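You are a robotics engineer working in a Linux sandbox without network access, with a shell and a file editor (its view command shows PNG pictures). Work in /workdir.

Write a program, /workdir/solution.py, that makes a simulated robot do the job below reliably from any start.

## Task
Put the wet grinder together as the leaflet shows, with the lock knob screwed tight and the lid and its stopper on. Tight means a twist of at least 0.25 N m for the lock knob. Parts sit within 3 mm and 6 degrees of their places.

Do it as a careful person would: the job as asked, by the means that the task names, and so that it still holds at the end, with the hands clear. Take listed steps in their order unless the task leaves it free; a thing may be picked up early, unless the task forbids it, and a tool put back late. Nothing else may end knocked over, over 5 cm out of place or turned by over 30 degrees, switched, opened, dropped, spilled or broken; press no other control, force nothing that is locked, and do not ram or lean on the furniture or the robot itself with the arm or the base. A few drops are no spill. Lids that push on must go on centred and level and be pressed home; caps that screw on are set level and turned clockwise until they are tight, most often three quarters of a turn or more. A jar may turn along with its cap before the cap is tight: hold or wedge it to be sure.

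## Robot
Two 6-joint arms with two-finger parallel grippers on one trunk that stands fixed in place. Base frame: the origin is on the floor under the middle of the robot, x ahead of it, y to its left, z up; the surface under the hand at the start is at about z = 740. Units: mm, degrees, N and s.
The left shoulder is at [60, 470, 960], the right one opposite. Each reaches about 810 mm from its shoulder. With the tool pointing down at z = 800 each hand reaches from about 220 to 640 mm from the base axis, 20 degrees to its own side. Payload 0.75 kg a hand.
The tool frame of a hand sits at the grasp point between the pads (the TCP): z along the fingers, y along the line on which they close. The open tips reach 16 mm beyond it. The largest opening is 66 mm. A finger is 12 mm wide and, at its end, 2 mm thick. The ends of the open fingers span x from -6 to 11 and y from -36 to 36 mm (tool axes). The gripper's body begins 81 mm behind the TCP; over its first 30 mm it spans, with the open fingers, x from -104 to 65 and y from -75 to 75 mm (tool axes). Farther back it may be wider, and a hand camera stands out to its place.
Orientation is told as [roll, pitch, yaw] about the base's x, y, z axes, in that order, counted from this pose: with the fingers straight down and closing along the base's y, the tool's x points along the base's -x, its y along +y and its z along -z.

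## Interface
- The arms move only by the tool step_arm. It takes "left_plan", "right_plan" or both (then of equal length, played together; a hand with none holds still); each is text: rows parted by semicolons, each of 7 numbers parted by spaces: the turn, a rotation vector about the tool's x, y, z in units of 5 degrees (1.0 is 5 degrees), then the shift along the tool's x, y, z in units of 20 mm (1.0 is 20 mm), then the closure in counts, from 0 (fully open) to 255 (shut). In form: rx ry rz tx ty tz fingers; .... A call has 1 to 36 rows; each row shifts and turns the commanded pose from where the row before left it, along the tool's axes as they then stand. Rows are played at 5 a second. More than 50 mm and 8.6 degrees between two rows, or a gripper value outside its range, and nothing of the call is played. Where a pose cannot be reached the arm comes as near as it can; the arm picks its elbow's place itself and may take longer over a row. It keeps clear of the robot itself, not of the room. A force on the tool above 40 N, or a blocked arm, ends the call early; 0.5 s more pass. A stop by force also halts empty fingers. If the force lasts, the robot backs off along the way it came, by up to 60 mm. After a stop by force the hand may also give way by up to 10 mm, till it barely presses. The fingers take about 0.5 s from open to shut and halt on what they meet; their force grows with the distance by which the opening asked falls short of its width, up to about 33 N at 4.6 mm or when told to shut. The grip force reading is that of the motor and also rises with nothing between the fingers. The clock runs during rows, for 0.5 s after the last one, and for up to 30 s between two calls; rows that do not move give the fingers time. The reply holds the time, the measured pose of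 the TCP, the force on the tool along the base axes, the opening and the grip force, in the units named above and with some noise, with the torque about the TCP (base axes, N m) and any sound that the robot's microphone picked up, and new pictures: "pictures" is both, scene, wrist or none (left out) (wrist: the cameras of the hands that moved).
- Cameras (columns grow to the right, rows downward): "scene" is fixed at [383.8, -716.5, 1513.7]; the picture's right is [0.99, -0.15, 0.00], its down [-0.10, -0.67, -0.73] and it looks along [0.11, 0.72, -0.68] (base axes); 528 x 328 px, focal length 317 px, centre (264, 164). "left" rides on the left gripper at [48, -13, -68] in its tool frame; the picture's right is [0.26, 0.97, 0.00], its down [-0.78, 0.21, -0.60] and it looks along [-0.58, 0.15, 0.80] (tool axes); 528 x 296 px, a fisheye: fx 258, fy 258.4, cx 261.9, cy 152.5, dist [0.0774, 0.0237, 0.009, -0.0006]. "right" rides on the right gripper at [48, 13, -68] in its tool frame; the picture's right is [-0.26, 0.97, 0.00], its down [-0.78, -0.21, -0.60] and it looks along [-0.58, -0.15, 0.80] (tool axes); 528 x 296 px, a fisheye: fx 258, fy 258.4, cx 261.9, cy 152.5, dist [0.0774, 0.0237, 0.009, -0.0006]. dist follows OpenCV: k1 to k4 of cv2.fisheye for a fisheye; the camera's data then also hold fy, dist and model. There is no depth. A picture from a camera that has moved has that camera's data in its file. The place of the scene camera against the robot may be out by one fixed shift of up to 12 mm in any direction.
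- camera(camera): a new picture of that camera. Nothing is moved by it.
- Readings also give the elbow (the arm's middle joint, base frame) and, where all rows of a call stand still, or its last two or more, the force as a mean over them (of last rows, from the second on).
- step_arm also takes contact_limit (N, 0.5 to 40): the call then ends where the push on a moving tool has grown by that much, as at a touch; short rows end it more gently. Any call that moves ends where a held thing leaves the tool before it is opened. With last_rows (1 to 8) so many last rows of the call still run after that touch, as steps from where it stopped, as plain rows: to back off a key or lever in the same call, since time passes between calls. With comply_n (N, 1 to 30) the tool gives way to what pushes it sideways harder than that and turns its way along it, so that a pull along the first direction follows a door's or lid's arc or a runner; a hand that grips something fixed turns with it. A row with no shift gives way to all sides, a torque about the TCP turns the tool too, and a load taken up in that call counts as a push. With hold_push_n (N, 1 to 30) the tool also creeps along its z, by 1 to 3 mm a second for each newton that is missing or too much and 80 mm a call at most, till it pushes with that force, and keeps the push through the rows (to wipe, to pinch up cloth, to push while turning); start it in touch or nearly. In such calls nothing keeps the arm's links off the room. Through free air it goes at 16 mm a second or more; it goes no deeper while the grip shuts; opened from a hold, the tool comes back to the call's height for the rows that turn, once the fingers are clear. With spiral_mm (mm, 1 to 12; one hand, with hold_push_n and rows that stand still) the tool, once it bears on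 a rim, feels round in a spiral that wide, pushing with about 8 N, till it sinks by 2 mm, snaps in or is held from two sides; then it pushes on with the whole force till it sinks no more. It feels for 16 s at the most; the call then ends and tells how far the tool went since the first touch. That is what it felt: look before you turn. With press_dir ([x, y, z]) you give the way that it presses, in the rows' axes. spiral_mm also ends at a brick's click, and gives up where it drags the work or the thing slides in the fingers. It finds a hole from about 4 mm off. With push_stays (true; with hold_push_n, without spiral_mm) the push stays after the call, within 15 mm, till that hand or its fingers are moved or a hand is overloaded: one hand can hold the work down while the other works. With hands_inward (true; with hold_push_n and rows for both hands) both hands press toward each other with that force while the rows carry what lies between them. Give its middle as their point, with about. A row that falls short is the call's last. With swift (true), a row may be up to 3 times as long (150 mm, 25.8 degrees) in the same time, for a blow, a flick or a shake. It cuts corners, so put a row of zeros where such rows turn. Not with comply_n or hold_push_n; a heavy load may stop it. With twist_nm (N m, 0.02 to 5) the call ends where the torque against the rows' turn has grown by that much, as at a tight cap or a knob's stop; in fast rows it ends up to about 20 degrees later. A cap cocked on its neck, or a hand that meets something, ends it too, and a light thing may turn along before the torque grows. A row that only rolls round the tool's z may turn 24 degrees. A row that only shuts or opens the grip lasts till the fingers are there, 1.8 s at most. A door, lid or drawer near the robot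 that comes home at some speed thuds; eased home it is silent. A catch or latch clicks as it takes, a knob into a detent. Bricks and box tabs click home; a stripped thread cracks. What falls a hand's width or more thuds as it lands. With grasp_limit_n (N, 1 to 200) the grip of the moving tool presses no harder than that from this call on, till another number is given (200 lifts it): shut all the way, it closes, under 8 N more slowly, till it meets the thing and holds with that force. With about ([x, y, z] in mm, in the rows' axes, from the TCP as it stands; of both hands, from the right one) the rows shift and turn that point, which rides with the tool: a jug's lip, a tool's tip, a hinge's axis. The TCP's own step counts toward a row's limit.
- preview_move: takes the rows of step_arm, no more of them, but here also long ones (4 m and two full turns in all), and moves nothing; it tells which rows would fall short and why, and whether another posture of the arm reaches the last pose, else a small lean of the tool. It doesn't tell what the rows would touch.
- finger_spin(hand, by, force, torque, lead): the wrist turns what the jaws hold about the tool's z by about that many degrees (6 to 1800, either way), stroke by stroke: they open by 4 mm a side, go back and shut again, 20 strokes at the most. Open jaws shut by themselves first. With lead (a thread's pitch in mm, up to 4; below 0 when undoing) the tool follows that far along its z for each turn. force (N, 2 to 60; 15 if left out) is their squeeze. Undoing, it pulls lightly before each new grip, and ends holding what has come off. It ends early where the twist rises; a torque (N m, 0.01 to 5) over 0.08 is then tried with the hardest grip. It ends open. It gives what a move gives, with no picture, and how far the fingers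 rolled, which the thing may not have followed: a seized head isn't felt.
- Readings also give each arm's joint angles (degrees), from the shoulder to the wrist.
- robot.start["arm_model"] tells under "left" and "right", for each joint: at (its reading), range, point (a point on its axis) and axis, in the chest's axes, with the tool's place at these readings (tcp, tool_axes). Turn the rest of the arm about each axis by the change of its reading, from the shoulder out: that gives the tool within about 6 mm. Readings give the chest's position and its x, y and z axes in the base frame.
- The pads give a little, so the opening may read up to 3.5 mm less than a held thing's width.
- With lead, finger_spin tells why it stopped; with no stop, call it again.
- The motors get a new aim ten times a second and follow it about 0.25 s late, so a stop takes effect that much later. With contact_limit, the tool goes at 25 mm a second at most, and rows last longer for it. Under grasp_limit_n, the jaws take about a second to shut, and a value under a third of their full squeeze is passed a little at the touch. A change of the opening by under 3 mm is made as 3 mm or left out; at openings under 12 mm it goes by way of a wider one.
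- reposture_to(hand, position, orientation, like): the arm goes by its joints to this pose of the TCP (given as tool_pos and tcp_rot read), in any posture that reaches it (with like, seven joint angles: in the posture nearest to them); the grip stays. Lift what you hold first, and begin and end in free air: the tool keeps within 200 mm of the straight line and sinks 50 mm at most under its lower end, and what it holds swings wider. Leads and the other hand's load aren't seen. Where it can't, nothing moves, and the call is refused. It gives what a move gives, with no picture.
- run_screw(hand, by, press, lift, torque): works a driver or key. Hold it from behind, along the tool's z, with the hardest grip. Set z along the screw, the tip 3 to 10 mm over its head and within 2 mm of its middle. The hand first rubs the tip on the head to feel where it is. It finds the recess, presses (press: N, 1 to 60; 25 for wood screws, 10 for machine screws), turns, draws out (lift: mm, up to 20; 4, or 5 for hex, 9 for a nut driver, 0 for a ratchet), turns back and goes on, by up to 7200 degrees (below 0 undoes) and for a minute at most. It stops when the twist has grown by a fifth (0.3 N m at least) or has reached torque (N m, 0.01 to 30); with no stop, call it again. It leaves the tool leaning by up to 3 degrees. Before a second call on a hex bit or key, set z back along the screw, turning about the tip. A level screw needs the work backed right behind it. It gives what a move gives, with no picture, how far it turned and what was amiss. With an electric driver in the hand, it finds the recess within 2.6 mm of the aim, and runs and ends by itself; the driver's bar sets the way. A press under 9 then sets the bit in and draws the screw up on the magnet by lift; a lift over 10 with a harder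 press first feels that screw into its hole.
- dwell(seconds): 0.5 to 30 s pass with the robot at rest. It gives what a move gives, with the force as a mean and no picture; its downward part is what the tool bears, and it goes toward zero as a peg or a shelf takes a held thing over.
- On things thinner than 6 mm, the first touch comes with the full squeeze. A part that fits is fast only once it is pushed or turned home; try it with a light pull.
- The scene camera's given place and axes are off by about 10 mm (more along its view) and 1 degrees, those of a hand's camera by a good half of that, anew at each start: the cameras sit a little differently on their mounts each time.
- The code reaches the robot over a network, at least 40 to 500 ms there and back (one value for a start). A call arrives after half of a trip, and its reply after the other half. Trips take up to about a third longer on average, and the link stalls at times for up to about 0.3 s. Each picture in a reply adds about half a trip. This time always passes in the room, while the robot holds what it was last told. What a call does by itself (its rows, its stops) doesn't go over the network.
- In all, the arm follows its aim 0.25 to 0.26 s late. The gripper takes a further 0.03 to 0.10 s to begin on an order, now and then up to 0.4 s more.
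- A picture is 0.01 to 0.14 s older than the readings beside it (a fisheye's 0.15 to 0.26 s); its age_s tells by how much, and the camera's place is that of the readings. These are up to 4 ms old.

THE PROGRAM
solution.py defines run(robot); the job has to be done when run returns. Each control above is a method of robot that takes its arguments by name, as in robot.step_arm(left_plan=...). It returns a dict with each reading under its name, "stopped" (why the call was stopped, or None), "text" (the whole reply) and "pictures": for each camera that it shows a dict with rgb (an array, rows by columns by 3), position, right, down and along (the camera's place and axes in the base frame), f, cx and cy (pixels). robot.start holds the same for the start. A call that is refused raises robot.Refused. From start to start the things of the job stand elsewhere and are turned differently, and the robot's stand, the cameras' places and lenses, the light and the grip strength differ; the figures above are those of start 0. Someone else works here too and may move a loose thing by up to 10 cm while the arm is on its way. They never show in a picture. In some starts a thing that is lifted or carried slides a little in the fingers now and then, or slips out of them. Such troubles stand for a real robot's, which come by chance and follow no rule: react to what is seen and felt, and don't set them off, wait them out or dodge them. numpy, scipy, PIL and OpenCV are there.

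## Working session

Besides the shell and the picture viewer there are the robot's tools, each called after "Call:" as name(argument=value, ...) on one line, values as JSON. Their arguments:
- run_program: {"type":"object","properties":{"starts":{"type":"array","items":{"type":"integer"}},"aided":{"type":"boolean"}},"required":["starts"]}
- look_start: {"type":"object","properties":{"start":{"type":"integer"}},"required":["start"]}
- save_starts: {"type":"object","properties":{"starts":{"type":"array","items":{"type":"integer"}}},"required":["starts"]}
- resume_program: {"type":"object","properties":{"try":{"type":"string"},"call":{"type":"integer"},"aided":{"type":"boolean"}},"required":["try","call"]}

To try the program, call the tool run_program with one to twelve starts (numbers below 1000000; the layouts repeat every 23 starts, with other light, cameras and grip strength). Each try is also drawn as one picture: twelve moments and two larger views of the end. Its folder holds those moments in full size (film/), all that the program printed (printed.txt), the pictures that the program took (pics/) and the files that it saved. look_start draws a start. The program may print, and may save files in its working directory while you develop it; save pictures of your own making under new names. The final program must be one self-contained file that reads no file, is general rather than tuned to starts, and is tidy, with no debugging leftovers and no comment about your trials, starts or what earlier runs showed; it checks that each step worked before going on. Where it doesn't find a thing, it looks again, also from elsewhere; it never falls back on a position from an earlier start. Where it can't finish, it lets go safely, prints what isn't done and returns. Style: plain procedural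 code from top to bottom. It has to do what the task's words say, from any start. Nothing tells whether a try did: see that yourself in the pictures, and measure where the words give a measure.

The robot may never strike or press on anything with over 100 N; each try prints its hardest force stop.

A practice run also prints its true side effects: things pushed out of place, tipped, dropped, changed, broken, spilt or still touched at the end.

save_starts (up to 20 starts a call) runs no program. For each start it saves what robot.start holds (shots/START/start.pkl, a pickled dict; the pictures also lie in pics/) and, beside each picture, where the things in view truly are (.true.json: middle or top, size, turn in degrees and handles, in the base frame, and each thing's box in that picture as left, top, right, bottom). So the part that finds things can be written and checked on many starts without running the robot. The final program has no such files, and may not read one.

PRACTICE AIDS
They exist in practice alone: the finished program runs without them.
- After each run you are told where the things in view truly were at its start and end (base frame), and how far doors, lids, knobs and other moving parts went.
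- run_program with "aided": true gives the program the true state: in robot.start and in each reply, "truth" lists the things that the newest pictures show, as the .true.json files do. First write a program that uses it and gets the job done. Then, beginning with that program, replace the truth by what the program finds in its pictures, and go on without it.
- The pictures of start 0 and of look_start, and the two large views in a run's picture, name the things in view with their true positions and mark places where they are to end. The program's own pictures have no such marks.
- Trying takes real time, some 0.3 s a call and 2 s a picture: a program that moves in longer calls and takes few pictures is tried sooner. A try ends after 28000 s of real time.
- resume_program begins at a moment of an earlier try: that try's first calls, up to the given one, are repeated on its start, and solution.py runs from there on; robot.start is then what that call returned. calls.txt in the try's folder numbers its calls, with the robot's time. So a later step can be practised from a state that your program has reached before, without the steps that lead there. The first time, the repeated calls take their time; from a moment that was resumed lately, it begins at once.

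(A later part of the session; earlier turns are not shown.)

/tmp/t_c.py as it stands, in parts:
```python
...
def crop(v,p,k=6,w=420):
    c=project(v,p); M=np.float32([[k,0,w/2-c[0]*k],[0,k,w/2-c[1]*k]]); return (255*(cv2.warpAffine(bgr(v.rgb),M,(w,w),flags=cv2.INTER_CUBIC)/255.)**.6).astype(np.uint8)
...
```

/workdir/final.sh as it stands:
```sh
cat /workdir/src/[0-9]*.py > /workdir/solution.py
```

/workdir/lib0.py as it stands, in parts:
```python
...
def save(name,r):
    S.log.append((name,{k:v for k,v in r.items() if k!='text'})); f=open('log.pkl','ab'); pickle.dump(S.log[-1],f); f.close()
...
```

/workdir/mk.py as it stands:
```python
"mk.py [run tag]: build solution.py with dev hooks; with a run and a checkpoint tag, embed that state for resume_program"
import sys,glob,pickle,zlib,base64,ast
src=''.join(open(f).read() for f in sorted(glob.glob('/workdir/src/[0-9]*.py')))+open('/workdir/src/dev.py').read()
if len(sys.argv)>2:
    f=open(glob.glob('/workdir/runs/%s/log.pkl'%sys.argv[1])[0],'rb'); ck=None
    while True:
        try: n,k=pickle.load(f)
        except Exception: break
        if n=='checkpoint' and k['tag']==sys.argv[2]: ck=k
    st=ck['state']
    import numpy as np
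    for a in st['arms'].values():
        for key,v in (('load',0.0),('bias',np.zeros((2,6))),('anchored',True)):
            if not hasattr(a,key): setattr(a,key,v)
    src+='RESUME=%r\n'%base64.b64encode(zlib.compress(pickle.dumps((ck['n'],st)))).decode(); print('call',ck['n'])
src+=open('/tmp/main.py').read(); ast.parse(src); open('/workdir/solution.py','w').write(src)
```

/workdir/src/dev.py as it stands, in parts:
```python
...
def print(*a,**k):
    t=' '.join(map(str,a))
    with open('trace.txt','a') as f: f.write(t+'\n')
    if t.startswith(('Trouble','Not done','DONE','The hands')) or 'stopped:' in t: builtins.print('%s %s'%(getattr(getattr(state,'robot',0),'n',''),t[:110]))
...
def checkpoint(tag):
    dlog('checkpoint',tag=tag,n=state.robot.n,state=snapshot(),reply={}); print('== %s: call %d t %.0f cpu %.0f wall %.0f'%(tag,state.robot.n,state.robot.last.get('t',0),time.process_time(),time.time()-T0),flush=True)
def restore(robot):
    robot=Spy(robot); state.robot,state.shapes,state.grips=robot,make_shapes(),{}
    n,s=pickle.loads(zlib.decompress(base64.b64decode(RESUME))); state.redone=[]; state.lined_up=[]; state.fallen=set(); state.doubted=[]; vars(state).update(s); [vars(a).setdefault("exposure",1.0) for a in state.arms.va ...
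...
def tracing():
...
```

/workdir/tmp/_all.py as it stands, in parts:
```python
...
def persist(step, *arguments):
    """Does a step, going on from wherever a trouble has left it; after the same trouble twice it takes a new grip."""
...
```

```bash
cd /workdir; cat /tmp/resume.py; grep -n -i "trouble" runs/047_start348/trace.txt | head; cp /tmp/resume.py /tmp/main.py; OMP_NUM_THREADS=1 python3 mk.py 047_start348 'trouble 433'; ls -la solution.py; sed -n 430,436p runs/047_start348/calls.txt | cut -c1-150
```

```text
def run(robot):
    restore(robot); tracing(); work()
130:Trouble: the wiper 1 slipped out of the right hand.
131:== trouble 433: call 433 t 850 cpu 66 wall 767
164:Trouble: the wiper 2 is not where it was.
165:== trouble 534: call 534 t 1052 cpu 76 wall 915
197:Trouble: the wiper 2 sits too high.
198:== trouble 643: call 643 t 1307 cpu 125 wall 1151
247:Trouble: the plate sits too high.
248:== trouble 803: call 803 t 1580 cpu 136 wall 1406
269:Trouble: the plate sits too high.
270:== trouble 866: call 866 t 1684 cpu 140 wall 1497
call 433
-rw-r--r-- 1 agent agent 125541 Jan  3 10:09 solution.py
430 844.6 s step_arm
431 846.0 s step_arm
432 847.6 s reposture_to
433 850.5 s step_arm
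434 851.7 s reposture_to
435 853.6 s step_arm
436 854.8 s reposture_to
```

```bash
cd /workdir; cat src/dev.py; cat mk.py
```

```text
import pickle, time, os, sys, base64, zlib, traceback
np.set_printoptions(precision=2, suppress=True, linewidth=200)
T0=time.time()
import builtins
def print(*a,**k):
    t=' '.join(map(str,a))
    with open('trace.txt','a') as f: f.write(t+'\n')
    if t.startswith(('Trouble','Not done','DONE','The hands')) or 'stopped:' in t: builtins.print('%s %s'%(getattr(getattr(state,'robot',0),'n',''),t[:110]))
def dlog(name, **kw):
    with open('log.pkl','ab') as f: pickle.dump((name, kw), f)
def snapshot():
    return {k:v for k,v in vars(state).items() if k not in ('robot','shapes','grips')}
def pp(T): return np.r_[T[:3,3],heading(T[:2,0]),angle(T[:3,2],UP)].round(1)
class Spy:
    def __init__(s, robot): s.r=robot; s.start=robot.start; s.Refused=robot.Refused; s.n=0; s.last=robot.start; dlog('start',reply=robot.start)
    def __getattr__(s, k):
        f=getattr(s.r,k)
        def g(**kw):
            r=f(**kw); s.n+=1; s.last=r
            dlog(k, n=s.n, args=kw, reply=dict(r), aims={h:a.aim.copy() for h,a in state.arms.items() if hasattr(a,'aim')}, state=snapshot() if r.get('pictures') else None)
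            if r.get('stopped'): print('   [%d] stopped: %s'%(s.n,r['stopped']))
            for l in r['text'].split('\n'):
                if 'sound' in l or 'fell short' in l or 'heard' in l: print('   [%d]'%s.n,l[:200])
            return r
        return g
def checkpoint(tag):
    dlog('checkpoint',tag=tag,n=state.robot.n,state=snapshot(),reply={}); print('== %s: call %d t %.0f cpu %.0f wall %.0f'%(tag,state.robot.n,state.robot.last.get('t',0),time.process_time(),time.time()-T0),flush=True)
def restore(robot):
    robot=Spy(robot); state.robot,state.shapes,state.grips=robot,make_shapes(),{}
    n,s=pickle.loads(zlib.decompress(base64.b64decode(RESUME))); state.redone=[]; state.lined_up=[]; state.fallen=set(); state.doubted=[]; vars(state).update(s); [vars(a).setdefault("exposure",1.0) for a in state.arms.values()]; robot.n=n; take_readings(robot.start); return robot
def traced(name,fmt):
    f=globals()[name]
    def g(*a,**k):
        r=f(*a,**k); t=fmt(r,*a,**k)
        if t: print('   [%d] %s %s'%(state.robot.n,name,t),flush=True)
        return r
    globals()[name]=g
def tracing():
    traced('search',lambda r,n,v:len(v)!=26 and '%s %s %.2f'%(n,pp(r[0]),r[1]))
    traced('fit',lambda r,n,p,v,s,c=None,**k: sys._getframe(2).f_code.co_name not in ('search','refine','<genexpr>','<listcomp>','find_jaws') and '%s in %s by %s: %.2f d %s'%(n,sys._getframe(2).f_code.co_name,''.join(x.hand[0] for x in v),r[1],np.r_[apply(r[0],shape_of(n).middle)-apply(p,shape_of(n).middle),untwist(r[0]@inv(p))[3:]].round(1)))
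    traced('close_on',lambda r,h,n,g:'%s %s opening %.1f'%(h,n,state.arms[h].opening))
    traced('plan_drag',lambda r:'%s from %s'%(r,pp(state.poses['base'])))
    traced('draw_base',lambda r,s:'%s'%pp(state.poses['base']))
    traced('misplacement',lambda r,*a:'%s'%r)
    traced('descend',lambda r,h,g,*a,**k: sys._getframe(2).f_code.co_name=='lower_into_place' and 'short %.1f push %.1f'%(r,push_of(LEFT)))
    traced('tighten',lambda r:'%s torque %.2f'%(r,state.arms[LEFT].torque[2]))
    traced('roll_wrist',lambda r,to,*a,**k:to<0 and '%s q6 %.0f push %.1f torque %.2f'%(r,state.arms[LEFT].q[5],push_of(LEFT),state.arms[LEFT].torque[2]))
    traced('fetch',lambda r,n:checkpoint(n+(' held' if LEFT in state.held else ' fetch %d'%state.robot.n)))
    traced('line_up',lambda r,n,g:checkpoint(n+' lined up'))
    f=recover
    def g(): checkpoint('trouble %d'%state.robot.n); f()
    globals()['recover']=g
def work():
    to_do = [name for name in SEATS if name not in state.mounted]
    try:
        if "base" not in state.poses:
            views, doubtful = persist(take_stock)
            for name in doubtful: persist(find, name, views)
            checkpoint("stock")
        if not state.mounted and not state.held:
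            persist(bring_base_near); checkpoint("base")
        while to_do:
            persist(mount, to_do[0]); checkpoint(to_do.pop(0) + " on")
        persist(clear_hands)
        print("DONE")
    except Trouble:
        print("Not done: %s." % ", ".join(to_do))
        try: persist(give_up)
        except Trouble: print("The hands could not be cleared.")
"mk.py [run tag]: build solution.py with dev hooks; with a run and a checkpoint tag, embed that state for resume_program"
import sys,glob,pickle,zlib,base64,ast
src=''.join(open(f).read() for f in sorted(glob.glob('/workdir/src/[0-9]*.py')))+open('/workdir/src/dev.py').read()
if len(sys.argv)>2:
    f=open(glob.glob('/workdir/runs/%s/log.pkl'%sys.argv[1])[0],'rb'); ck=None
    while True:
        try: n,k=pickle.load(f)
        except Exception: break
        if n=='checkpoint' and k['tag']==sys.argv[2]: ck=k
    st=ck['state']
    import numpy as np
    for a in st['arms'].values():
        for key,v in (('load',0.0),('bias',np.zeros((2,6))),('anchored',True)):
            if not hasattr(a,key): setattr(a,key,v)
    src+='RESUME=%r\n'%base64.b64encode(zlib.compress(pickle.dumps((ck['n'],st)))).decode(); print('call',ck['n'])
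src+=open('/tmp/main.py').read(); ast.parse(src); open('/workdir/solution.py','w').write(src)
```

```bash
cd /workdir; cat > /tmp/main.py <<'EOF'
def run(robot):
    restore(robot); tracing()
    try:
        for name in ("wiper 1","wiper 2"):
            persist(mount,name); checkpoint(name+" on")
        persist(clear_hands); print("DONE")
    except Trouble:
        print("Not done")
EOF
OMP_NUM_THREADS=1 python3 mk.py 047_start348 'trouble 433'
```

```text
call 433
```

Call:
resume_program(try="047_start348", call=433)

```text
start 348: the program ran to its end; ended at 1205 s after 189 calls; force stops 0; side effects: none; picture: runs/051_start348/film.png
truly, at the start (base frame, mm): grinder base middle [503.0, 125.0, 875.0], turned -90.0 degrees; grinder drum middle [383.0, 507.0, 795.0], turned 9.0 degrees; roller holder middle [690.0, -132.0, 771.0], turned -97.0 degrees; stone roller middle [419.0, -137.0, 782.0], turned -90.0 degrees; batter wiper middle [390.0, -368.0, 785.0], turned -90.0 degrees; stone roller middle [419.0, -242.0, 782.0], turned -90.0 degrees; batter wiper middle [450.0, -368.0, 785.0], turned -90.0 degrees; pressure plate middle [682.0, -236.0, 748.0], turned -90.0 degrees; buffer ring middle [544.0, -117.0, 754.0], turned -95.0 degrees; grinder lid middle [644.0, 400.0, 792.0], turned 85.0 degrees; lid stopper middle [506.0, -242.0, 763.0], turned 42.0 degrees; lock knob middle [528.0, -404.0, 760.0], turned 87.0 degrees; draining board middle [490.0, -260.0, 751.0], turned -90.0 degrees; draining board middle [523.0, 411.0, 744.0], turned -95.0 degrees
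truly, at the end (base frame, mm): grinder base middle [451.0, 157.0, 875.0], turned -87.0 degrees; grinder drum middle [453.0, 156.0, 926.0], turned -63.0 degrees; roller holder middle [453.0, 156.0, 938.0], turned 93.0 degrees; stone roller middle [450.0, 209.0, 928.0], turned 94.0 degrees; batter wiper middle [396.0, 153.0, 931.0], turned -177.0 degrees; stone roller middle [455.0, 105.0, 927.0], turned -86.0 degrees; batter wiper middle [511.0, 160.0, 931.0], turned 3.0 degrees; pressure plate middle [682.0, -236.0, 748.0], turned -90.0 degrees; buffer ring middle [544.0, -117.0, 754.0], turned -95.0 degrees; grinder lid middle [644.0, 400.0, 792.0], turned 85.0 degrees; lid stopper middle [506.0, -242.0, 763.0], turned 42.0 degrees; lock knob middle [528.0, -404.0, 760.0], turned 87.0 degrees; draining board middle [523.0, 411.0, 744.0], turned -95.0 degrees; draining board middle [490.0, -260.0, 751.0], turned -90.0 degrees; lunch carrier leaflet middle [-40.0, 691.0, 1113.0], turned 0.0 degrees
622 DONE
```

```bash
cd /workdir; sh final.sh; rm -rf keep/src_052; cp -r src keep/src_052; cp solution.py keep/solution_052.py; python3 -c "import ast;ast.parse(open('solution.py').read())"; python3 -m pyflakes solution.py 2>&1 | head; grep -n "open(\|pickle\|truth" solution.py; wc solution.py; df -h /workdir | tail -1; pgrep -af python | head
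```

```text
python3.13: No module named pyflakes
  2345  14946 115621 solution.py
/dev/vda        252G  3.7G   78G   5% /
```

Call:
run_program(starts=[353,354,355,356,357,358,359,360,361,362,363,364])

```text
start 353: the program ran to its end; ended at 1519 s after 1114 calls; force stops 0; side effects: none; picture: runs/052_start353/film.png
truly, at the start (base frame, mm): grinder base middle [531.0, 126.0, 875.0], turned 177.0 degrees; grinder drum middle [380.0, 515.0, 795.0], turned -16.0 degrees; roller holder middle [721.0, -148.0, 771.0], turned -106.0 degrees; stone roller middle [419.0, -137.0, 782.0], turned -90.0 degrees; batter wiper middle [390.0, -368.0, 785.0], turned -90.0 degrees; stone roller middle [419.0, -242.0, 782.0], turned -90.0 degrees; batter wiper middle [450.0, -368.0, 785.0], turned -90.0 degrees; pressure plate middle [600.0, -218.0, 756.0], turned -148.0 degrees; buffer ring middle [623.0, -299.0, 754.0], turned -9.0 degrees; grinder lid middle [644.0, 428.0, 792.0], turned 89.0 degrees; lid stopper middle [508.0, -212.0, 763.0], turned -102.0 degrees; lock knob middle [752.0, -406.0, 752.0], turned -53.0 degrees; draining board middle [490.0, -260.0, 751.0], turned -90.0 degrees
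truly, at the end (base frame, mm): grinder base middle [464.0, 168.0, 875.0], turned 179.0 degrees; grinder drum middle [464.0, 165.0, 925.0], turned -41.0 degrees; roller holder middle [463.0, 166.0, 938.0], turned 0.0 degrees; stone roller middle [514.0, 165.0, 927.0], turned 0.0 degrees; batter wiper middle [464.0, 223.0, 931.0], turned 90.0 degrees; stone roller middle [412.0, 165.0, 928.0], turned 180.0 degrees; batter wiper middle [463.0, 108.0, 931.0], turned -91.0 degrees; pressure plate middle [463.0, 166.0, 977.0], turned -130.0 degrees; buffer ring middle [464.0, 166.0, 991.0], turned 105.0 degrees; grinder lid middle [465.0, 165.0, 1010.0], turned 48.0 degrees; lid stopper middle [466.0, 165.0, 1059.0], turned -103.0 degrees; lock knob middle [464.0, 166.0, 1009.0], turned 139.0 degrees; draining board middle [522.0, 430.0, 744.0], turned -91.0 degrees; draining board middle [490.0, -260.0, 751.0], turned -90.0 degrees; lunch carrier leaflet middle [-40.0, 691.0, 1113.0], turned 0.0 degrees
truly, parts that move: second window handle turns from 0 (shut) to 90 (open) degrees: 0 at the start, 0 to 0 on the way, 0 at the end
The drum is on.
The holder is on.
The roller 1 is on.
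The roller 2 is on.
The wiper 1 is on.
The wiper 2 is on.
The plate is on.
The ring is on.
The knob is on.
The lid is on.
The stopper is on.

start 354: the program ran to its end; ended at 1726 s after 1097 calls; force stops 0; side effects: none; picture: runs/052_start354/film.png
truly, at the start (base frame, mm): grinder base middle [488.0, 110.0, 875.0], turned -89.0 degrees; grinder drum middle [368.0, 423.0, 795.0], turned 141.0 degrees; roller holder middle [708.0, -145.0, 771.0], turned -91.0 degrees; stone roller middle [419.0, -137.0, 782.0], turned -90.0 degrees; batter wiper middle [390.0, -368.0, 785.0], turned -90.0 degrees; stone roller middle [419.0, -242.0, 782.0], turned -90.0 degrees; batter wiper middle [450.0, -368.0, 785.0], turned -90.0 degrees; pressure plate middle [621.0, -248.0, 756.0], turned -129.0 degrees; buffer ring middle [507.0, -98.0, 754.0], turned -40.0 degrees; grinder lid middle [637.0, 390.0, 792.0], turned 85.0 degrees; lid stopper middle [497.0, -164.0, 763.0], turned -62.0 degrees; lock knob middle [531.0, -410.0, 760.0], turned -157.0 degrees; draining board middle [490.0, -260.0, 751.0], turned -90.0 degrees
truly, at the end (base frame, mm): grinder base middle [433.0, 143.0, 875.0], turned -97.0 degrees; grinder drum middle [435.0, 142.0, 925.0], turned 71.0 degrees; roller holder middle [435.0, 142.0, 938.0], turned 85.0 degrees; stone roller middle [438.0, 193.0, 927.0], turned 86.0 degrees; batter wiper middle [378.0, 148.0, 931.0], turned 173.0 degrees; stone roller middle [430.0, 90.0, 928.0], turned -94.0 degrees; batter wiper middle [492.0, 136.0, 931.0], turned -6.0 degrees; pressure plate middle [434.0, 143.0, 977.0], turned -107.0 degrees; grinder lid middle [436.0, 143.0, 1010.0], turned 46.0 degrees; lid stopper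 middle [437.0, 144.0, 1059.0], turned -82.0 degrees; lock knob middle [435.0, 143.0, 1009.0], turned -34.0 degrees; draining board middle [515.0, 401.0, 744.0], turned -95.0 degrees; draining board middle [490.0, -260.0, 751.0], turned -90.0 degrees; lunch carrier leaflet middle [-40.0, 691.0, 1113.0], turned 0.0 degrees
The drum is on.
The holder is on.
The roller 1 is on.
The roller 2 is on.
The wiper 1 is on.
The wiper 2 is on.
The plate is on.
The ring is on.
The knob is on.
The lid is on.
The stopper is on.

start 355: the program ran to its end; ended at 1842 s after 1099 calls; force stops 0; side effects: none; picture: runs/052_start355/film.png
truly, at the start (base frame, mm): grinder base middle [479.0, 102.0, 875.0], turned -94.0 degrees; grinder drum middle [381.0, 450.0, 795.0], turned 103.0 degrees; roller holder middle [570.0, -124.0, 779.0], turned 52.0 degrees; stone roller middle [419.0, -137.0, 782.0], turned -90.0 degrees; batter wiper middle [390.0, -368.0, 785.0], turned -90.0 degrees; stone roller middle [419.0, -242.0, 782.0], turned -90.0 degrees; batter wiper middle [450.0, -368.0, 785.0], turned -90.0 degrees; pressure plate middle [679.0, -182.0, 748.0], turned -67.0 degrees; buffer ring middle [742.0, -285.0, 746.0], turned 118.0 degrees; grinder lid middle [679.0, 484.0, 791.0], turned 72.0 degrees; lid stopper middle [502.0, -261.0, 763.0], turned 76.0 degrees; lock knob middle [728.0, -397.0, 752.0], turned -47.0 degrees; draining board middle [510.0, 410.0, 744.0], turned -90.0 degrees
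truly, at the end (base frame, mm): grinder base middle [392.0, 95.0, 875.0], turned -102.0 degrees; grinder drum middle [395.0, 95.0, 925.0], turned 67.0 degrees; roller holder middle [394.0, 94.0, 938.0], turned 79.0 degrees; stone roller middle [403.0, 144.0, 928.0], turned 78.0 degrees; batter wiper middle [337.0, 106.0, 931.0], turned 169.0 degrees; stone roller middle [381.0, 43.0, 927.0], turned -105.0 degrees; batter wiper middle [451.0, 82.0, 931.0], turned -12.0 degrees; pressure plate middle [394.0, 95.0, 977.0], turned 70.0 degrees; grinder lid middle [395.0, 94.0, 1010.0], turned 31.0 degrees; lid stopper middle [395.0, 94.0, 1059.0], turned 114.0 degrees; lock knob middle [394.0, 95.0, 1009.0], turned -161.0 degrees; draining board middle [510.0, 410.0, 744.0], turned -90.0 degrees; draining board middle [490.0, -260.0, 751.0], turned -90.0 degrees; lunch carrier leaflet middle [-40.0, 691.0, 1113.0], turned 0.0 degrees
The drum is on.
The holder is on.
The roller 1 is on.
The roller 2 is on.
The wiper 1 is on.
The wiper 2 is on.
The plate is on.
The ring is on.
The knob is on.
The lid is on.
The stopper is on.

start 356: the program ran to its end; ended at 1593 s after 1114 calls; force stops 0; side effects: none; picture: runs/052_start356/film.png
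truly, at the start (base frame, mm): grinder base middle [494.0, 72.0, 875.0], turned -90.0 degrees; grinder drum middle [379.0, 378.0, 795.0], turned 47.0 degrees; roller holder middle [573.0, -186.0, 779.0], turned -149.0 degrees; stone roller middle [418.0, -129.0, 782.0], turned -90.0 degrees; batter wiper middle [389.0, -359.0, 785.0], turned -90.0 degrees; stone roller middle [417.0, -234.0, 782.0], turned -90.0 degrees; batter wiper middle [449.0, -360.0, 785.0], turned -90.0 degrees; pressure plate middle [682.0, -253.0, 748.0], turned 50.0 degrees; buffer ring middle [646.0, -86.0, 746.0], turned 164.0 degrees; grinder lid middle [649.0, 400.0, 792.0], turned 92.0 degrees; lid stopper middle [507.0, -297.0, 763.0], turned 90.0 degrees; lock knob middle [697.0, -370.0, 752.0], turned -160.0 degrees; draining board middle [489.0, -252.0, 751.0], turned -90.0 degrees
truly, at the end (base frame, mm): grinder base middle [427.0, 129.0, 875.0], turned -103.0 degrees; grinder drum middle [428.0, 128.0, 925.0], turned -8.0 degrees; roller holder middle [429.0, 128.0, 938.0], turned -104.0 degrees; stone roller middle [441.0, 178.0, 927.0], turned 77.0 degrees; batter wiper middle [373.0, 141.0, 931.0], turned 166.0 degrees; stone roller middle [415.0, 78.0, 928.0], turned -106.0 degrees; batter wiper middle [485.0, 115.0, 931.0], turned -13.0 degrees; pressure plate middle [429.0, 129.0, 977.0], turned 106.0 degrees; buffer ring middle [429.0, 128.0, 991.0], turned -80.0 degrees; grinder lid middle [429.0, 129.0, 1010.0], turned 49.0 degrees; lid stopper middle [428.0, 129.0, 1059.0], turned 127.0 degrees; lock knob middle [429.0, 129.0, 1009.0], turned 28.0 degrees; draining board middle [528.0, 395.0, 744.0], turned -88.0 degrees; draining board middle [489.0, -252.0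, 751.0], turned -90.0 degrees; lunch carrier leaflet middle [-40.0, 691.0, 1113.0], turned 0.0 degrees
truly, parts that move: second window handle turns from 0 (shut) to 90 (open) degrees: 0 at the start, 0 to 0 on the way, 0 at the end
The drum is on.
Trouble: the holder is not where it was.
The holder is on.
The roller 1 is on.
The roller 2 is on.
The wiper 1 is on.
The wiper 2 is on.
The plate is on.
The ring is on.
The knob is on.
Trouble: no free way for the left arm.
The lid is on.
The stopper is on.

start 357: the program ran to its end; ended at 1755 s after 1078 calls; force stops 0; side effects: none; picture: runs/052_start357/film.png
truly, at the start (base frame, mm): grinder base middle [486.0, 53.0, 875.0], turned -86.0 degrees; grinder drum middle [381.0, 407.0, 795.0], turned 103.0 degrees; roller holder middle [643.0, -137.0, 776.0], turned -117.0 degrees; stone roller middle [419.0, -137.0, 782.0], turned -90.0 degrees; batter wiper middle [390.0, -368.0, 785.0], turned -90.0 degrees; stone roller middle [419.0, -242.0, 782.0], turned -90.0 degrees; batter wiper middle [450.0, -368.0, 785.0], turned -90.0 degrees; pressure plate middle [628.0, -243.0, 755.0], turned -36.0 degrees; buffer ring middle [552.0, -310.0, 754.0], turned -147.0 degrees; grinder lid middle [678.0, 459.0, 791.0], turned -81.0 degrees; lid stopper middle [533.0, -166.0, 763.0], turned -57.0 degrees; lock knob middle [577.0, -407.0, 760.0], turned 23.0 degrees; draining board middle [507.0, 378.0, 744.0], turned -88.0 degrees; draining board middle [490.0, -260.0, 751.0], turned -90.0 degrees
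truly, at the end (base frame, mm): grinder base middle [417.0, 109.0, 875.0], turned -83.0 degrees; grinder drum middle [419.0, 108.0, 925.0], turned 38.0 degrees; roller holder middle [418.0, 108.0, 938.0], turned -84.0 degrees; stone roller middle [414.0, 160.0, 928.0], turned 94.0 degrees; batter wiper middle [362.0, 103.0, 931.0], turned -174.0 degrees; stone roller middle [423.0, 56.0, 927.0], turned -84.0 degrees; batter wiper middle [476.0, 116.0, 931.0], turned 7.0 degrees; pressure plate middle [419.0, 109.0, 977.0], turned 81.0 degrees; buffer ring middle [419.0, 109.0, 991.0], turned -130.0 degrees; grinder lid middle [419.0, 109.0, 1010.0], turned -124.0 degrees; lid stopper middle [418.0, 110.0, 1059.0], turned -81.0 degrees; lock knob middle [419.0, 109.0, 1009.0], turned -26.0 degrees; draining board middle [507.0, 378.0, 744.0], turned -88.0 degrees; draining board middle [490.0, -260.0, 751.0], turned -90.0 degrees; lunch carrier leaflet middle [-40.0, 691.0, 1113.0], turned 0.0 degrees
truly, parts that move: second window handle turns from 0 (shut) to 90 (open) degrees: 0 at the start, 0 to 0 on the way, 0 at the end
The drum is on.
The holder is on.
The roller 1 is on.
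The roller 2 is on.
The wiper 1 is on.
The wiper 2 is on.
The plate is on.
The ring is on.
The knob is on.
The lid is on.
The stopper is on.

start 358: the program ran to its end; ended at 1603 s after 1104 calls; force stops 0; side effects: none; picture: runs/052_start358/film.png
truly, at the start (base frame, mm): grinder base middle [472.0, 78.0, 875.0], turned -84.0 degrees; grinder drum middle [371.0, 357.0, 795.0], turned 82.0 degrees; roller holder middle [632.0, -243.0, 777.0], turned -173.0 degrees; stone roller middle [414.0, -131.0, 782.0], turned -92.0 degrees; batter wiper middle [379.0, -361.0, 785.0], turned -92.0 degrees; stone roller middle [411.0, -236.0, 782.0], turned -92.0 degrees; batter wiper middle [439.0, -363.0, 785.0], turned -92.0 degrees; pressure plate middle [693.0, -135.0, 748.0], turned 101.0 degrees; buffer ring middle [505.0, -93.0, 754.0], turned -41.0 degrees; grinder lid middle [698.0, 485.0, 791.0], turned -24.0 degrees; lid stopper middle [520.0, -285.0, 763.0], turned -46.0 degrees; lock knob middle [501.0, -393.0, 760.0], turned 0.0 degrees; draining board middle [524.0, 396.0, 744.0], turned -88.0 degrees; draining board middle [482.0, -256.0, 751.0], turned -92.0 degrees
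truly, at the end (base frame, mm): grinder base middle [419.0, 113.0, 875.0], turned -94.0 degrees; grinder drum middle [421.0, 113.0, 925.0], turned 39.0 degrees; roller holder middle [421.0, 112.0, 938.0], turned -93.0 degrees; stone roller middle [424.0, 165.0, 928.0], turned 86.0 degrees; batter wiper middle [364.0, 117.0, 931.0], turned 176.0 degrees; stone roller middle [417.0, 61.0, 928.0], turned -93.0 degrees; batter wiper middle [479.0, 109.0, 931.0], turned -3.0 degrees; pressure plate middle [421.0, 113.0, 977.0], turned -93.0 degrees; grinder lid middle [421.0, 114.0, 1010.0], turned -57.0 degrees; lid stopper middle [421.0, 115.0, 1059.0], turned -41.0 degrees; lock knob middle [421.0, 113.0, 1009.0], turned 46.0 degrees; draining board middle [524.0, 396.0, 744.0], turned -88.0 degrees; draining board middle [482.0, -256.0, 751.0], turned -92.0 degrees; lunch carrier leaflet middle [-40.0, 691.0, 1113.0], turned 0.0 degrees
truly, parts that move: second window handle turns from 0 (shut) to 90 (open) degrees: 0 at the start, 0 to 0 on the way, 0 at the end
The drum is on.
The holder is on.
The roller 1 is on.
The roller 2 is on.
The wiper 1 is on.
The wiper 2 is on.
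The plate is on.
The ring is on.
The knob is on.
The lid is on.
The stopper is on.

start 359: the program ran to its end; ended at 2005 s after 1336 calls; force stops 0; side effects: none; picture: runs/052_start359/film.png
truly, at the start (base frame, mm): grinder base middle [480.0, 130.0, 875.0], turned -2.0 degrees; grinder drum middle [385.0, 459.0, 795.0], turned -2.0 degrees; roller holder middle [572.0, -167.0, 779.0], turned -96.0 degrees; stone roller middle [417.0, -146.0, 782.0], turned -96.0 degrees; batter wiper middle [363.0, -373.0, 785.0], turned -96.0 degrees; stone roller middle [405.0, -251.0, 782.0], turned -96.0 degrees; batter wiper middle [423.0, -379.0, 785.0], turned -96.0 degrees; pressure plate middle [631.0, -246.0, 753.0], turned -117.0 degrees; buffer ring middle [755.0, -336.0, 746.0], turned -51.0 degrees; grinder lid middle [631.0, 497.0, 792.0], turned 83.0 degrees; lid stopper middle [506.0, -305.0, 763.0], turned -64.0 degrees; lock knob middle [713.0, -393.0, 752.0], turned -172.0 degrees; draining board middle [507.0, 429.0, 744.0], turned -97.0 degrees; draining board middle [474.0, -277.0, 751.0], turned -96.0 degrees
truly, at the end (base frame, mm): grinder base middle [442.0, 153.0, 875.0], turned -9.0 degrees; grinder drum middle [442.0, 154.0, 925.0], turned -34.0 degrees; roller holder middle [442.0, 154.0, 938.0], turned -9.0 degrees; stone roller middle [492.0, 146.0, 928.0], turned -9.0 degrees; batter wiper middle [432.0, 96.0, 931.0], turned -99.0 degrees; stone roller middle [391.0, 161.0, 927.0], turned 172.0 degrees; batter wiper middle [451.0, 211.0, 931.0], turned 80.0 degrees; pressure plate middle [442.0, 154.0, 977.0], turned -5.0 degrees; grinder lid middle [444.0, 154.0, 1010.0], turned 32.0 degrees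; lid stopper middle [445.0, 153.0, 1059.0], turned -73.0 degrees; lock knob middle [442.0, 155.0, 1009.0], turned -114.0 degrees; draining board middle [507.0, 429.0, 744.0], turned -97.0 degrees; draining board middle [474.0, -277.0, 751.0], turned -96.0 degrees; lunch carrier leaflet middle [-40.0, 691.0, 1113.0], turned 0.0 degrees
The drum is on.
The holder is on.
The roller 1 is on.
The roller 2 is on.
The wiper 1 is on.
The wiper 2 is on.
The plate is on.
The ring is on.
Trouble: the knob does not go into its place.
The knob is on.
The lid is on.
The stopper is on.

start 360: the program ran to its end; ended at 1738 s after 1146 calls; force stops 0; side effects: none; picture: runs/052_start360/film.png
truly, at the start (base frame, mm): grinder base middle [514.0, 138.0, 875.0], turned -70.0 degrees; grinder drum middle [368.0, 517.0, 795.0], turned -84.0 degrees; roller holder middle [598.0, -107.0, 779.0], turned 19.0 degrees; stone roller middle [419.0, -87.0, 782.0], turned -90.0 degrees; batter wiper middle [390.0, -318.0, 785.0], turned -90.0 degrees; stone roller middle [419.0, -192.0, 782.0], turned -90.0 degrees; batter wiper middle [450.0, -318.0, 785.0], turned -90.0 degrees; pressure plate middle [704.0, -139.0, 748.0], turned -87.0 degrees; buffer ring middle [722.0, -242.0, 746.0], turned 80.0 degrees; grinder lid middle [646.0, 468.0, 792.0], turned 91.0 degrees; lid stopper middle [502.0, -219.0, 763.0], turned -85.0 degrees; lock knob middle [641.0, -303.0, 755.0], turned -20.0 degrees; draining board middle [490.0, -210.0, 751.0], turned -90.0 degrees
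truly, at the end (base frame, mm): grinder base middle [451.0, 175.0, 875.0], turned -83.0 degrees; grinder drum middle [453.0, 174.0, 925.0], turned -115.0 degrees; roller holder middle [453.0, 174.0, 938.0], turned -83.0 degrees; stone roller middle [446.0, 224.0, 927.0], turned 98.0 degrees; batter wiper middle [396.0, 167.0, 931.0], turned -173.0 degrees; stone roller middle [459.0, 122.0, 928.0], turned -82.0 degrees; batter wiper middle [512.0, 180.0, 931.0], turned 7.0 degrees; pressure plate middle [452.0, 175.0, 977.0], turned 69.0 degrees; grinder lid middle [454.0, 174.0, 1010.0], turned 63.0 degrees; lid stopper middle [453.0, 174.0, 1059.0], turned -27.0 degrees; lock knob middle [453.0, 175.0, 1009.0], turned -124.0 degrees; draining board middle [524.0, 466.0, 744.0], turned -89.0 degrees; draining board middle [490.0, -210.0, 751.0], turned -90.0 degrees
The drum is on.
The holder is on.
The roller 1 is on.
The roller 2 is on.
The wiper 1 is on.
The wiper 2 is on.
The plate is on.
The ring is on.
Trouble: the right hand was held up short of its goal.
The knob is on.
The lid is on.
The stopper is on.

start 361: the program ran to its end; ended at 1680 s after 1127 calls; force stops 0; side effects: none; picture: runs/052_start361/film.png
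truly, at the start (base frame, mm): grinder base middle [497.0, 77.0, 875.0], turned -4.0 degrees; grinder drum middle [371.0, 434.0, 795.0], turned 3.0 degrees; roller holder middle [592.0, -134.0, 779.0], turned -56.0 degrees; stone roller middle [419.0, -137.0, 782.0], turned -90.0 degrees; batter wiper middle [390.0, -368.0, 785.0], turned -90.0 degrees; stone roller middle [419.0, -242.0, 782.0], turned -90.0 degrees; batter wiper middle [450.0, -368.0, 785.0], turned -90.0 degrees; pressure plate middle [648.0, -232.0, 753.0], turned -11.0 degrees; buffer ring middle [731.0, -365.0, 746.0], turned 110.0 degrees; grinder lid middle [632.0, 353.0, 792.0], turned 90.0 degrees; lid stopper middle [535.0, -257.0, 763.0], turned -169.0 degrees; lock knob middle [573.0, -367.0, 760.0], turned -91.0 degrees
truly, at the end (base frame, mm): grinder base middle [400.0, 102.0, 875.0], turned -6.0 degrees; grinder drum middle [400.0, 103.0, 925.0], turned 26.0 degrees; roller holder middle [399.0, 104.0, 938.0], turned -5.0 degrees; stone roller middle [450.0, 100.0, 927.0], turned -5.0 degrees; batter wiper middle [404.0, 161.0, 931.0], turned 85.0 degrees; stone roller middle [347.0, 107.0, 928.0], turned 178.0 degrees; batter wiper middle [394.0, 45.0, 931.0], turned -96.0 degrees; pressure plate middle [399.0, 104.0, 977.0], turned 102.0 degrees; grinder lid middle [400.0, 103.0, 1010.0], turned 86.0 degrees; lid stopper middle [401.0, 103.0, 1059.0], turned -155.0 degrees; lock knob middle [400.0, 104.0, 1009.0], turned -100.0 degrees; draining board middle [510.0, 354.0, 744.0], turned -90.0 degrees; draining board middle [490.0, -260.0, 751.0], turned -90.0 degrees; lunch carrier leaflet middle [-40.0, 691.0, 1113.0], turned 0.0 degrees
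The drum is on.
The holder is on.
The roller 1 is on.
The roller 2 is on.
The wiper 1 is on.
The wiper 2 is on.
The plate is on.
The ring is on.
The knob is on.
The lid is on.
The stopper is on.

start 362: the program ran to its end; ended at 1518 s after 1074 calls; force stops 0; side effects: none; picture: runs/052_start362/film.png
truly, at the start (base frame, mm): grinder base middle [534.0, 142.0, 875.0], turned -101.0 degrees; grinder drum middle [392.0, 437.0, 795.0], turned 93.0 degrees; roller holder middle [611.0, -111.0, 779.0], turned 2.0 degrees; stone roller middle [419.0, -87.0, 782.0], turned -90.0 degrees; batter wiper middle [390.0, -318.0, 785.0], turned -90.0 degrees; stone roller middle [419.0, -192.0, 782.0], turned -90.0 degrees; batter wiper middle [450.0, -318.0, 785.0], turned -90.0 degrees; pressure plate middle [599.0, -193.0, 756.0], turned -175.0 degrees; buffer ring middle [713.0, -233.0, 746.0], turned 38.0 degrees; grinder lid middle [634.0, 452.0, 792.0], turned 93.0 degrees; lid stopper middle [501.0, -183.0, 763.0], turned 121.0 degrees; lock knob middle [516.0, -357.0, 760.0], turned 152.0 degrees; draining board middle [490.0, -210.0, 751.0], turned -90.0 degrees
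truly, at the end (base frame, mm): grinder base middle [463.0, 164.0, 875.0], turned -102.0 degrees; grinder drum middle [466.0, 162.0, 925.0], turned 30.0 degrees; roller holder middle [465.0, 162.0, 938.0], turned 79.0 degrees; stone roller middle [473.0, 213.0, 928.0], turned 81.0 degrees; batter wiper middle [409.0, 174.0, 931.0], turned 168.0 degrees; stone roller middle [454.0, 112.0, 928.0], turned -102.0 degrees; batter wiper middle [523.0, 151.0, 931.0], turned -11.0 degrees; pressure plate middle [464.0, 163.0, 977.0], turned 145.0 degrees; buffer ring middle [464.0, 163.0, 991.0], turned -163.0 degrees; grinder lid middle [465.0, 163.0, 1010.0], turned 53.0 degrees; lid stopper middle [464.0, 163.0, 1059.0], turned -179.0 degrees; lock knob middle [465.0, 163.0, 1009.0], turned -61.0 degrees; draining board middle [512.0, 444.0, 744.0], turned -87.0 degrees; draining board middle [490.0, -210.0, 751.0], turned -90.0 degrees
The drum is on.
The holder is on.
The roller 1 is on.
The roller 2 is on.
The wiper 1 is on.
The wiper 2 is on.
The plate is on.
The ring is on.
The knob is on.
The lid is on.
The stopper is on.

start 363: the program ran to its end; ended at 1706 s after 1099 calls; force stops 0; side effects: none; picture: runs/052_start363/film.png
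truly, at the start (base frame, mm): grinder base middle [496.0, 92.0, 875.0], turned -93.0 degrees; grinder drum middle [386.0, 393.0, 795.0], turned 171.0 degrees; roller holder middle [575.0, -140.0, 779.0], turned -90.0 degrees; stone roller middle [419.0, -137.0, 782.0], turned -90.0 degrees; batter wiper middle [390.0, -368.0, 785.0], turned -90.0 degrees; stone roller middle [419.0, -242.0, 782.0], turned -90.0 degrees; batter wiper middle [450.0, -368.0, 785.0], turned -90.0 degrees; pressure plate middle [694.0, -161.0, 748.0], turned -176.0 degrees; buffer ring middle [591.0, -274.0, 754.0], turned 106.0 degrees; grinder lid middle [646.0, 450.0, 792.0], turned 175.0 degrees; lid stopper middle [530.0, -346.0, 763.0], turned -84.0 degrees; lock knob middle [606.0, -373.0, 760.0], turned -76.0 degrees; draining board middle [490.0, -260.0, 751.0], turned -90.0 degrees
truly, at the end (base frame, mm): grinder base middle [417.0, 110.0, 875.0], turned -96.0 degrees; grinder drum middle [419.0, 110.0, 925.0], turned 72.0 degrees; roller holder middle [419.0, 110.0, 938.0], turned -96.0 degrees; stone roller middle [425.0, 160.0, 927.0], turned 84.0 degrees; batter wiper middle [362.0, 116.0, 931.0], turned 174.0 degrees; stone roller middle [414.0, 58.0, 928.0], turned -96.0 degrees; batter wiper middle [476.0, 105.0, 931.0], turned -6.0 degrees; pressure plate middle [419.0, 111.0, 977.0], turned -12.0 degrees; grinder lid middle [420.0, 109.0, 1010.0], turned 120.0 degrees; lid stopper middle [420.0, 109.0, 1059.0], turned -59.0 degrees; lock knob middle [419.0, 110.0, 1009.0], turned -176.0 degrees; draining board middle [515.0, 381.0, 744.0], turned -87.0 degrees; draining board middle [490.0, -260.0, 751.0], turned -90.0 degrees; lunch carrier leaflet middle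 [-40.0, 691.0, 1113.0], turned 0.0 degrees
truly, parts that move: second window handle turns from 0 (shut) to 90 (open) degrees: 0 at the start, 0 to 0 on the way, 0 at the end
The drum is on.
The holder is on.
The roller 1 is on.
The roller 2 is on.
The wiper 1 is on.
The wiper 2 is on.
The plate is on.
The ring is on.
The knob is on.
The lid is on.
The stopper is on.

start 364: the program ran to its end; ended at 1566 s after 1074 calls; force stops 0; side effects: none; picture: runs/052_start364/film.png
truly, at the start (base frame, mm): grinder base middle [494.0, 112.0, 875.0], turned -89.0 degrees; grinder drum middle [375.0, 420.0, 795.0], turned 114.0 degrees; roller holder middle [680.0, -144.0, 771.0], turned 70.0 degrees; stone roller middle [419.0, -137.0, 782.0], turned -90.0 degrees; batter wiper middle [390.0, -368.0, 785.0], turned -90.0 degrees; stone roller middle [419.0, -242.0, 782.0], turned -90.0 degrees; batter wiper middle [450.0, -368.0, 785.0], turned -90.0 degrees; pressure plate middle [575.0, -240.0, 756.0], turned 90.0 degrees; buffer ring middle [713.0, -270.0, 746.0], turned 163.0 degrees; grinder lid middle [644.0, 421.0, 792.0], turned 89.0 degrees; lid stopper middle [496.0, -164.0, 763.0], turned 65.0 degrees; lock knob middle [540.0, -390.0, 760.0], turned 40.0 degrees; draining board middle [490.0, -260.0, 751.0], turned -90.0 degrees; draining board middle [522.0, 423.0, 744.0], turned -91.0 degrees
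truly, at the end (base frame, mm): grinder base middle [437.0, 154.0, 875.0], turned -83.0 degrees; grinder drum middle [439.0, 154.0, 925.0], turned 101.0 degrees; roller holder middle [439.0, 154.0, 938.0], turned 96.0 degrees; stone roller middle [432.0, 206.0, 927.0], turned 95.0 degrees; batter wiper middle [382.0, 148.0, 931.0], turned -173.0 degrees; stone roller middle [445.0, 102.0, 928.0], turned -83.0 degrees; batter wiper middle [496.0, 160.0, 931.0], turned 7.0 degrees; pressure plate middle [438.0, 155.0, 977.0], turned 147.0 degrees; grinder lid middle [440.0, 156.0, 1010.0], turned 45.0 degrees; lid stopper middle [441.0, 156.0, 1059.0], turned 80.0 degrees; lock knob middle [439.0, 155.0, 1009.0], turned 11.0 degrees; draining board middle [522.0, 423.0, 744.0], turned -91.0 degrees; draining board middle [490.0, -260.0, 751.0], turned -90.0 degrees; lunch carrier leaflet middle [-40.0, 691.0, 1113.0], turned 0.0 degrees
The drum is on.
The holder is on.
The roller 1 is on.
The roller 2 is on.
The wiper 1 is on.
The wiper 2 is on.
The plate is on.
The ring is on.
The knob is on.
The lid is on.
The stopper is on.
```

```bash
cd /workdir; cmp solution.py keep/solution_052.py && echo same; ls runs | tail -13; ls runs/052_start359; cat runs/052_start*/printed.txt | grep -v " is on" ; OMP_NUM_THREADS=1 python3 - <<'EOF'
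from PIL import Image
ims=[Image.open('runs/052_start%d/film.png'%s).crop((0,600,640,1000)).resize((480,300)) for s in range(353,365)]
W=Image.new('RGB',(480*4,300*3))
for k,i in enumerate(ims): W.paste(i,(480*(k%4),300*(k//4)))
W.save('tmp/ends_052.png')
EOF
```

```text
same
051_start348
052_start353
052_start354
052_start355
052_start356
052_start357
052_start358
052_start359
052_start360
052_start361
052_start362
052_start363
052_start364
calls.txt
film
film.png
pics
printed.txt
solution.py
Trouble: the holder is not where it was.
Trouble: no free way for the left arm.
Trouble: the knob does not go into its place.
Trouble: the right hand was held up short of its goal.
```

View /workdir/runs/052_start359/film.png

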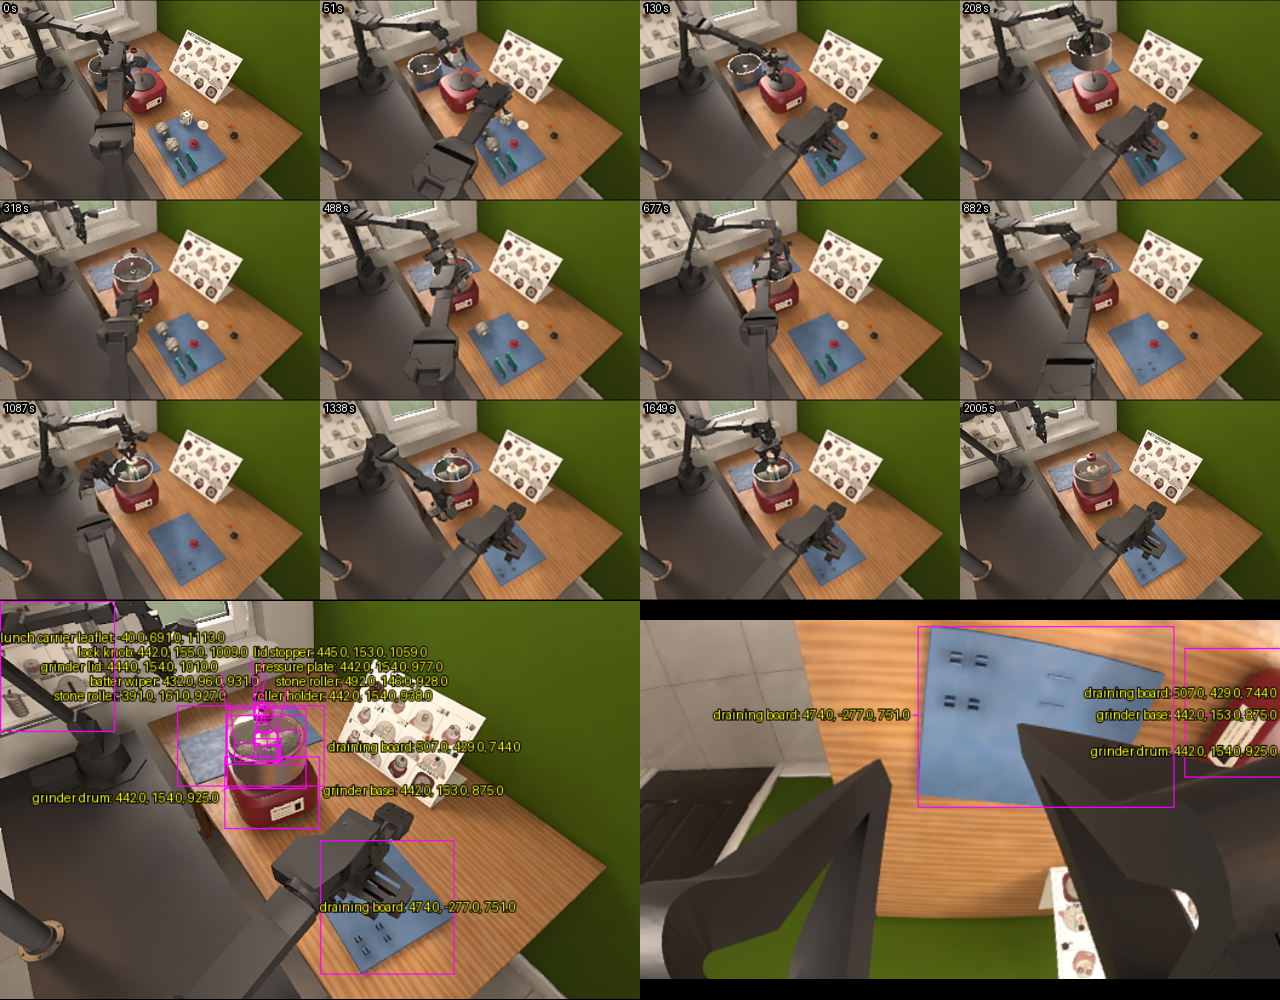

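```bash
cd /workdir; ls runs/052_start359/pics | tail -8; OMP_NUM_THREADS=1 python3 - <<'EOF'
import glob,os,re
from PIL import Image,ImageDraw
W=Image.new('RGB',(528*3,296*4))
for k,s in enumerate(range(353,365)):
    fs=sorted(glob.glob('runs/052_start%d/pics/*.png'%s)+glob.glob('runs/052_start%d/pics/*.jpg'%s),key=lambda f:int(re.match(r'\d+',os.path.basename(f)).group()))
    seq=''.join('r' if 'right' in os.path.basename(f) else 'l' if 'left' in os.path.basename(f) else 's' for f in fs)
    m=list(re.finditer(r'rl{10,}',seq))
    if not m: print(s,len(fs),seq[-60:]); continue
    f=fs[m[-1].start()]; im=Image.open(f).convert('RGB'); ImageDraw.Draw(im).text((5,5),'%d %s'%(s,os.path.basename(f)),fill=(255,255,0))
    W.paste(im,(528*(k%3),296*(k//3)))
W.save('tmp/rings_052.png')
EOF
```

```text
925_left.json
925_left.png
934_right.json
934_right.png
937_right.json
937_right.png
938_left.json
938_left.png
```

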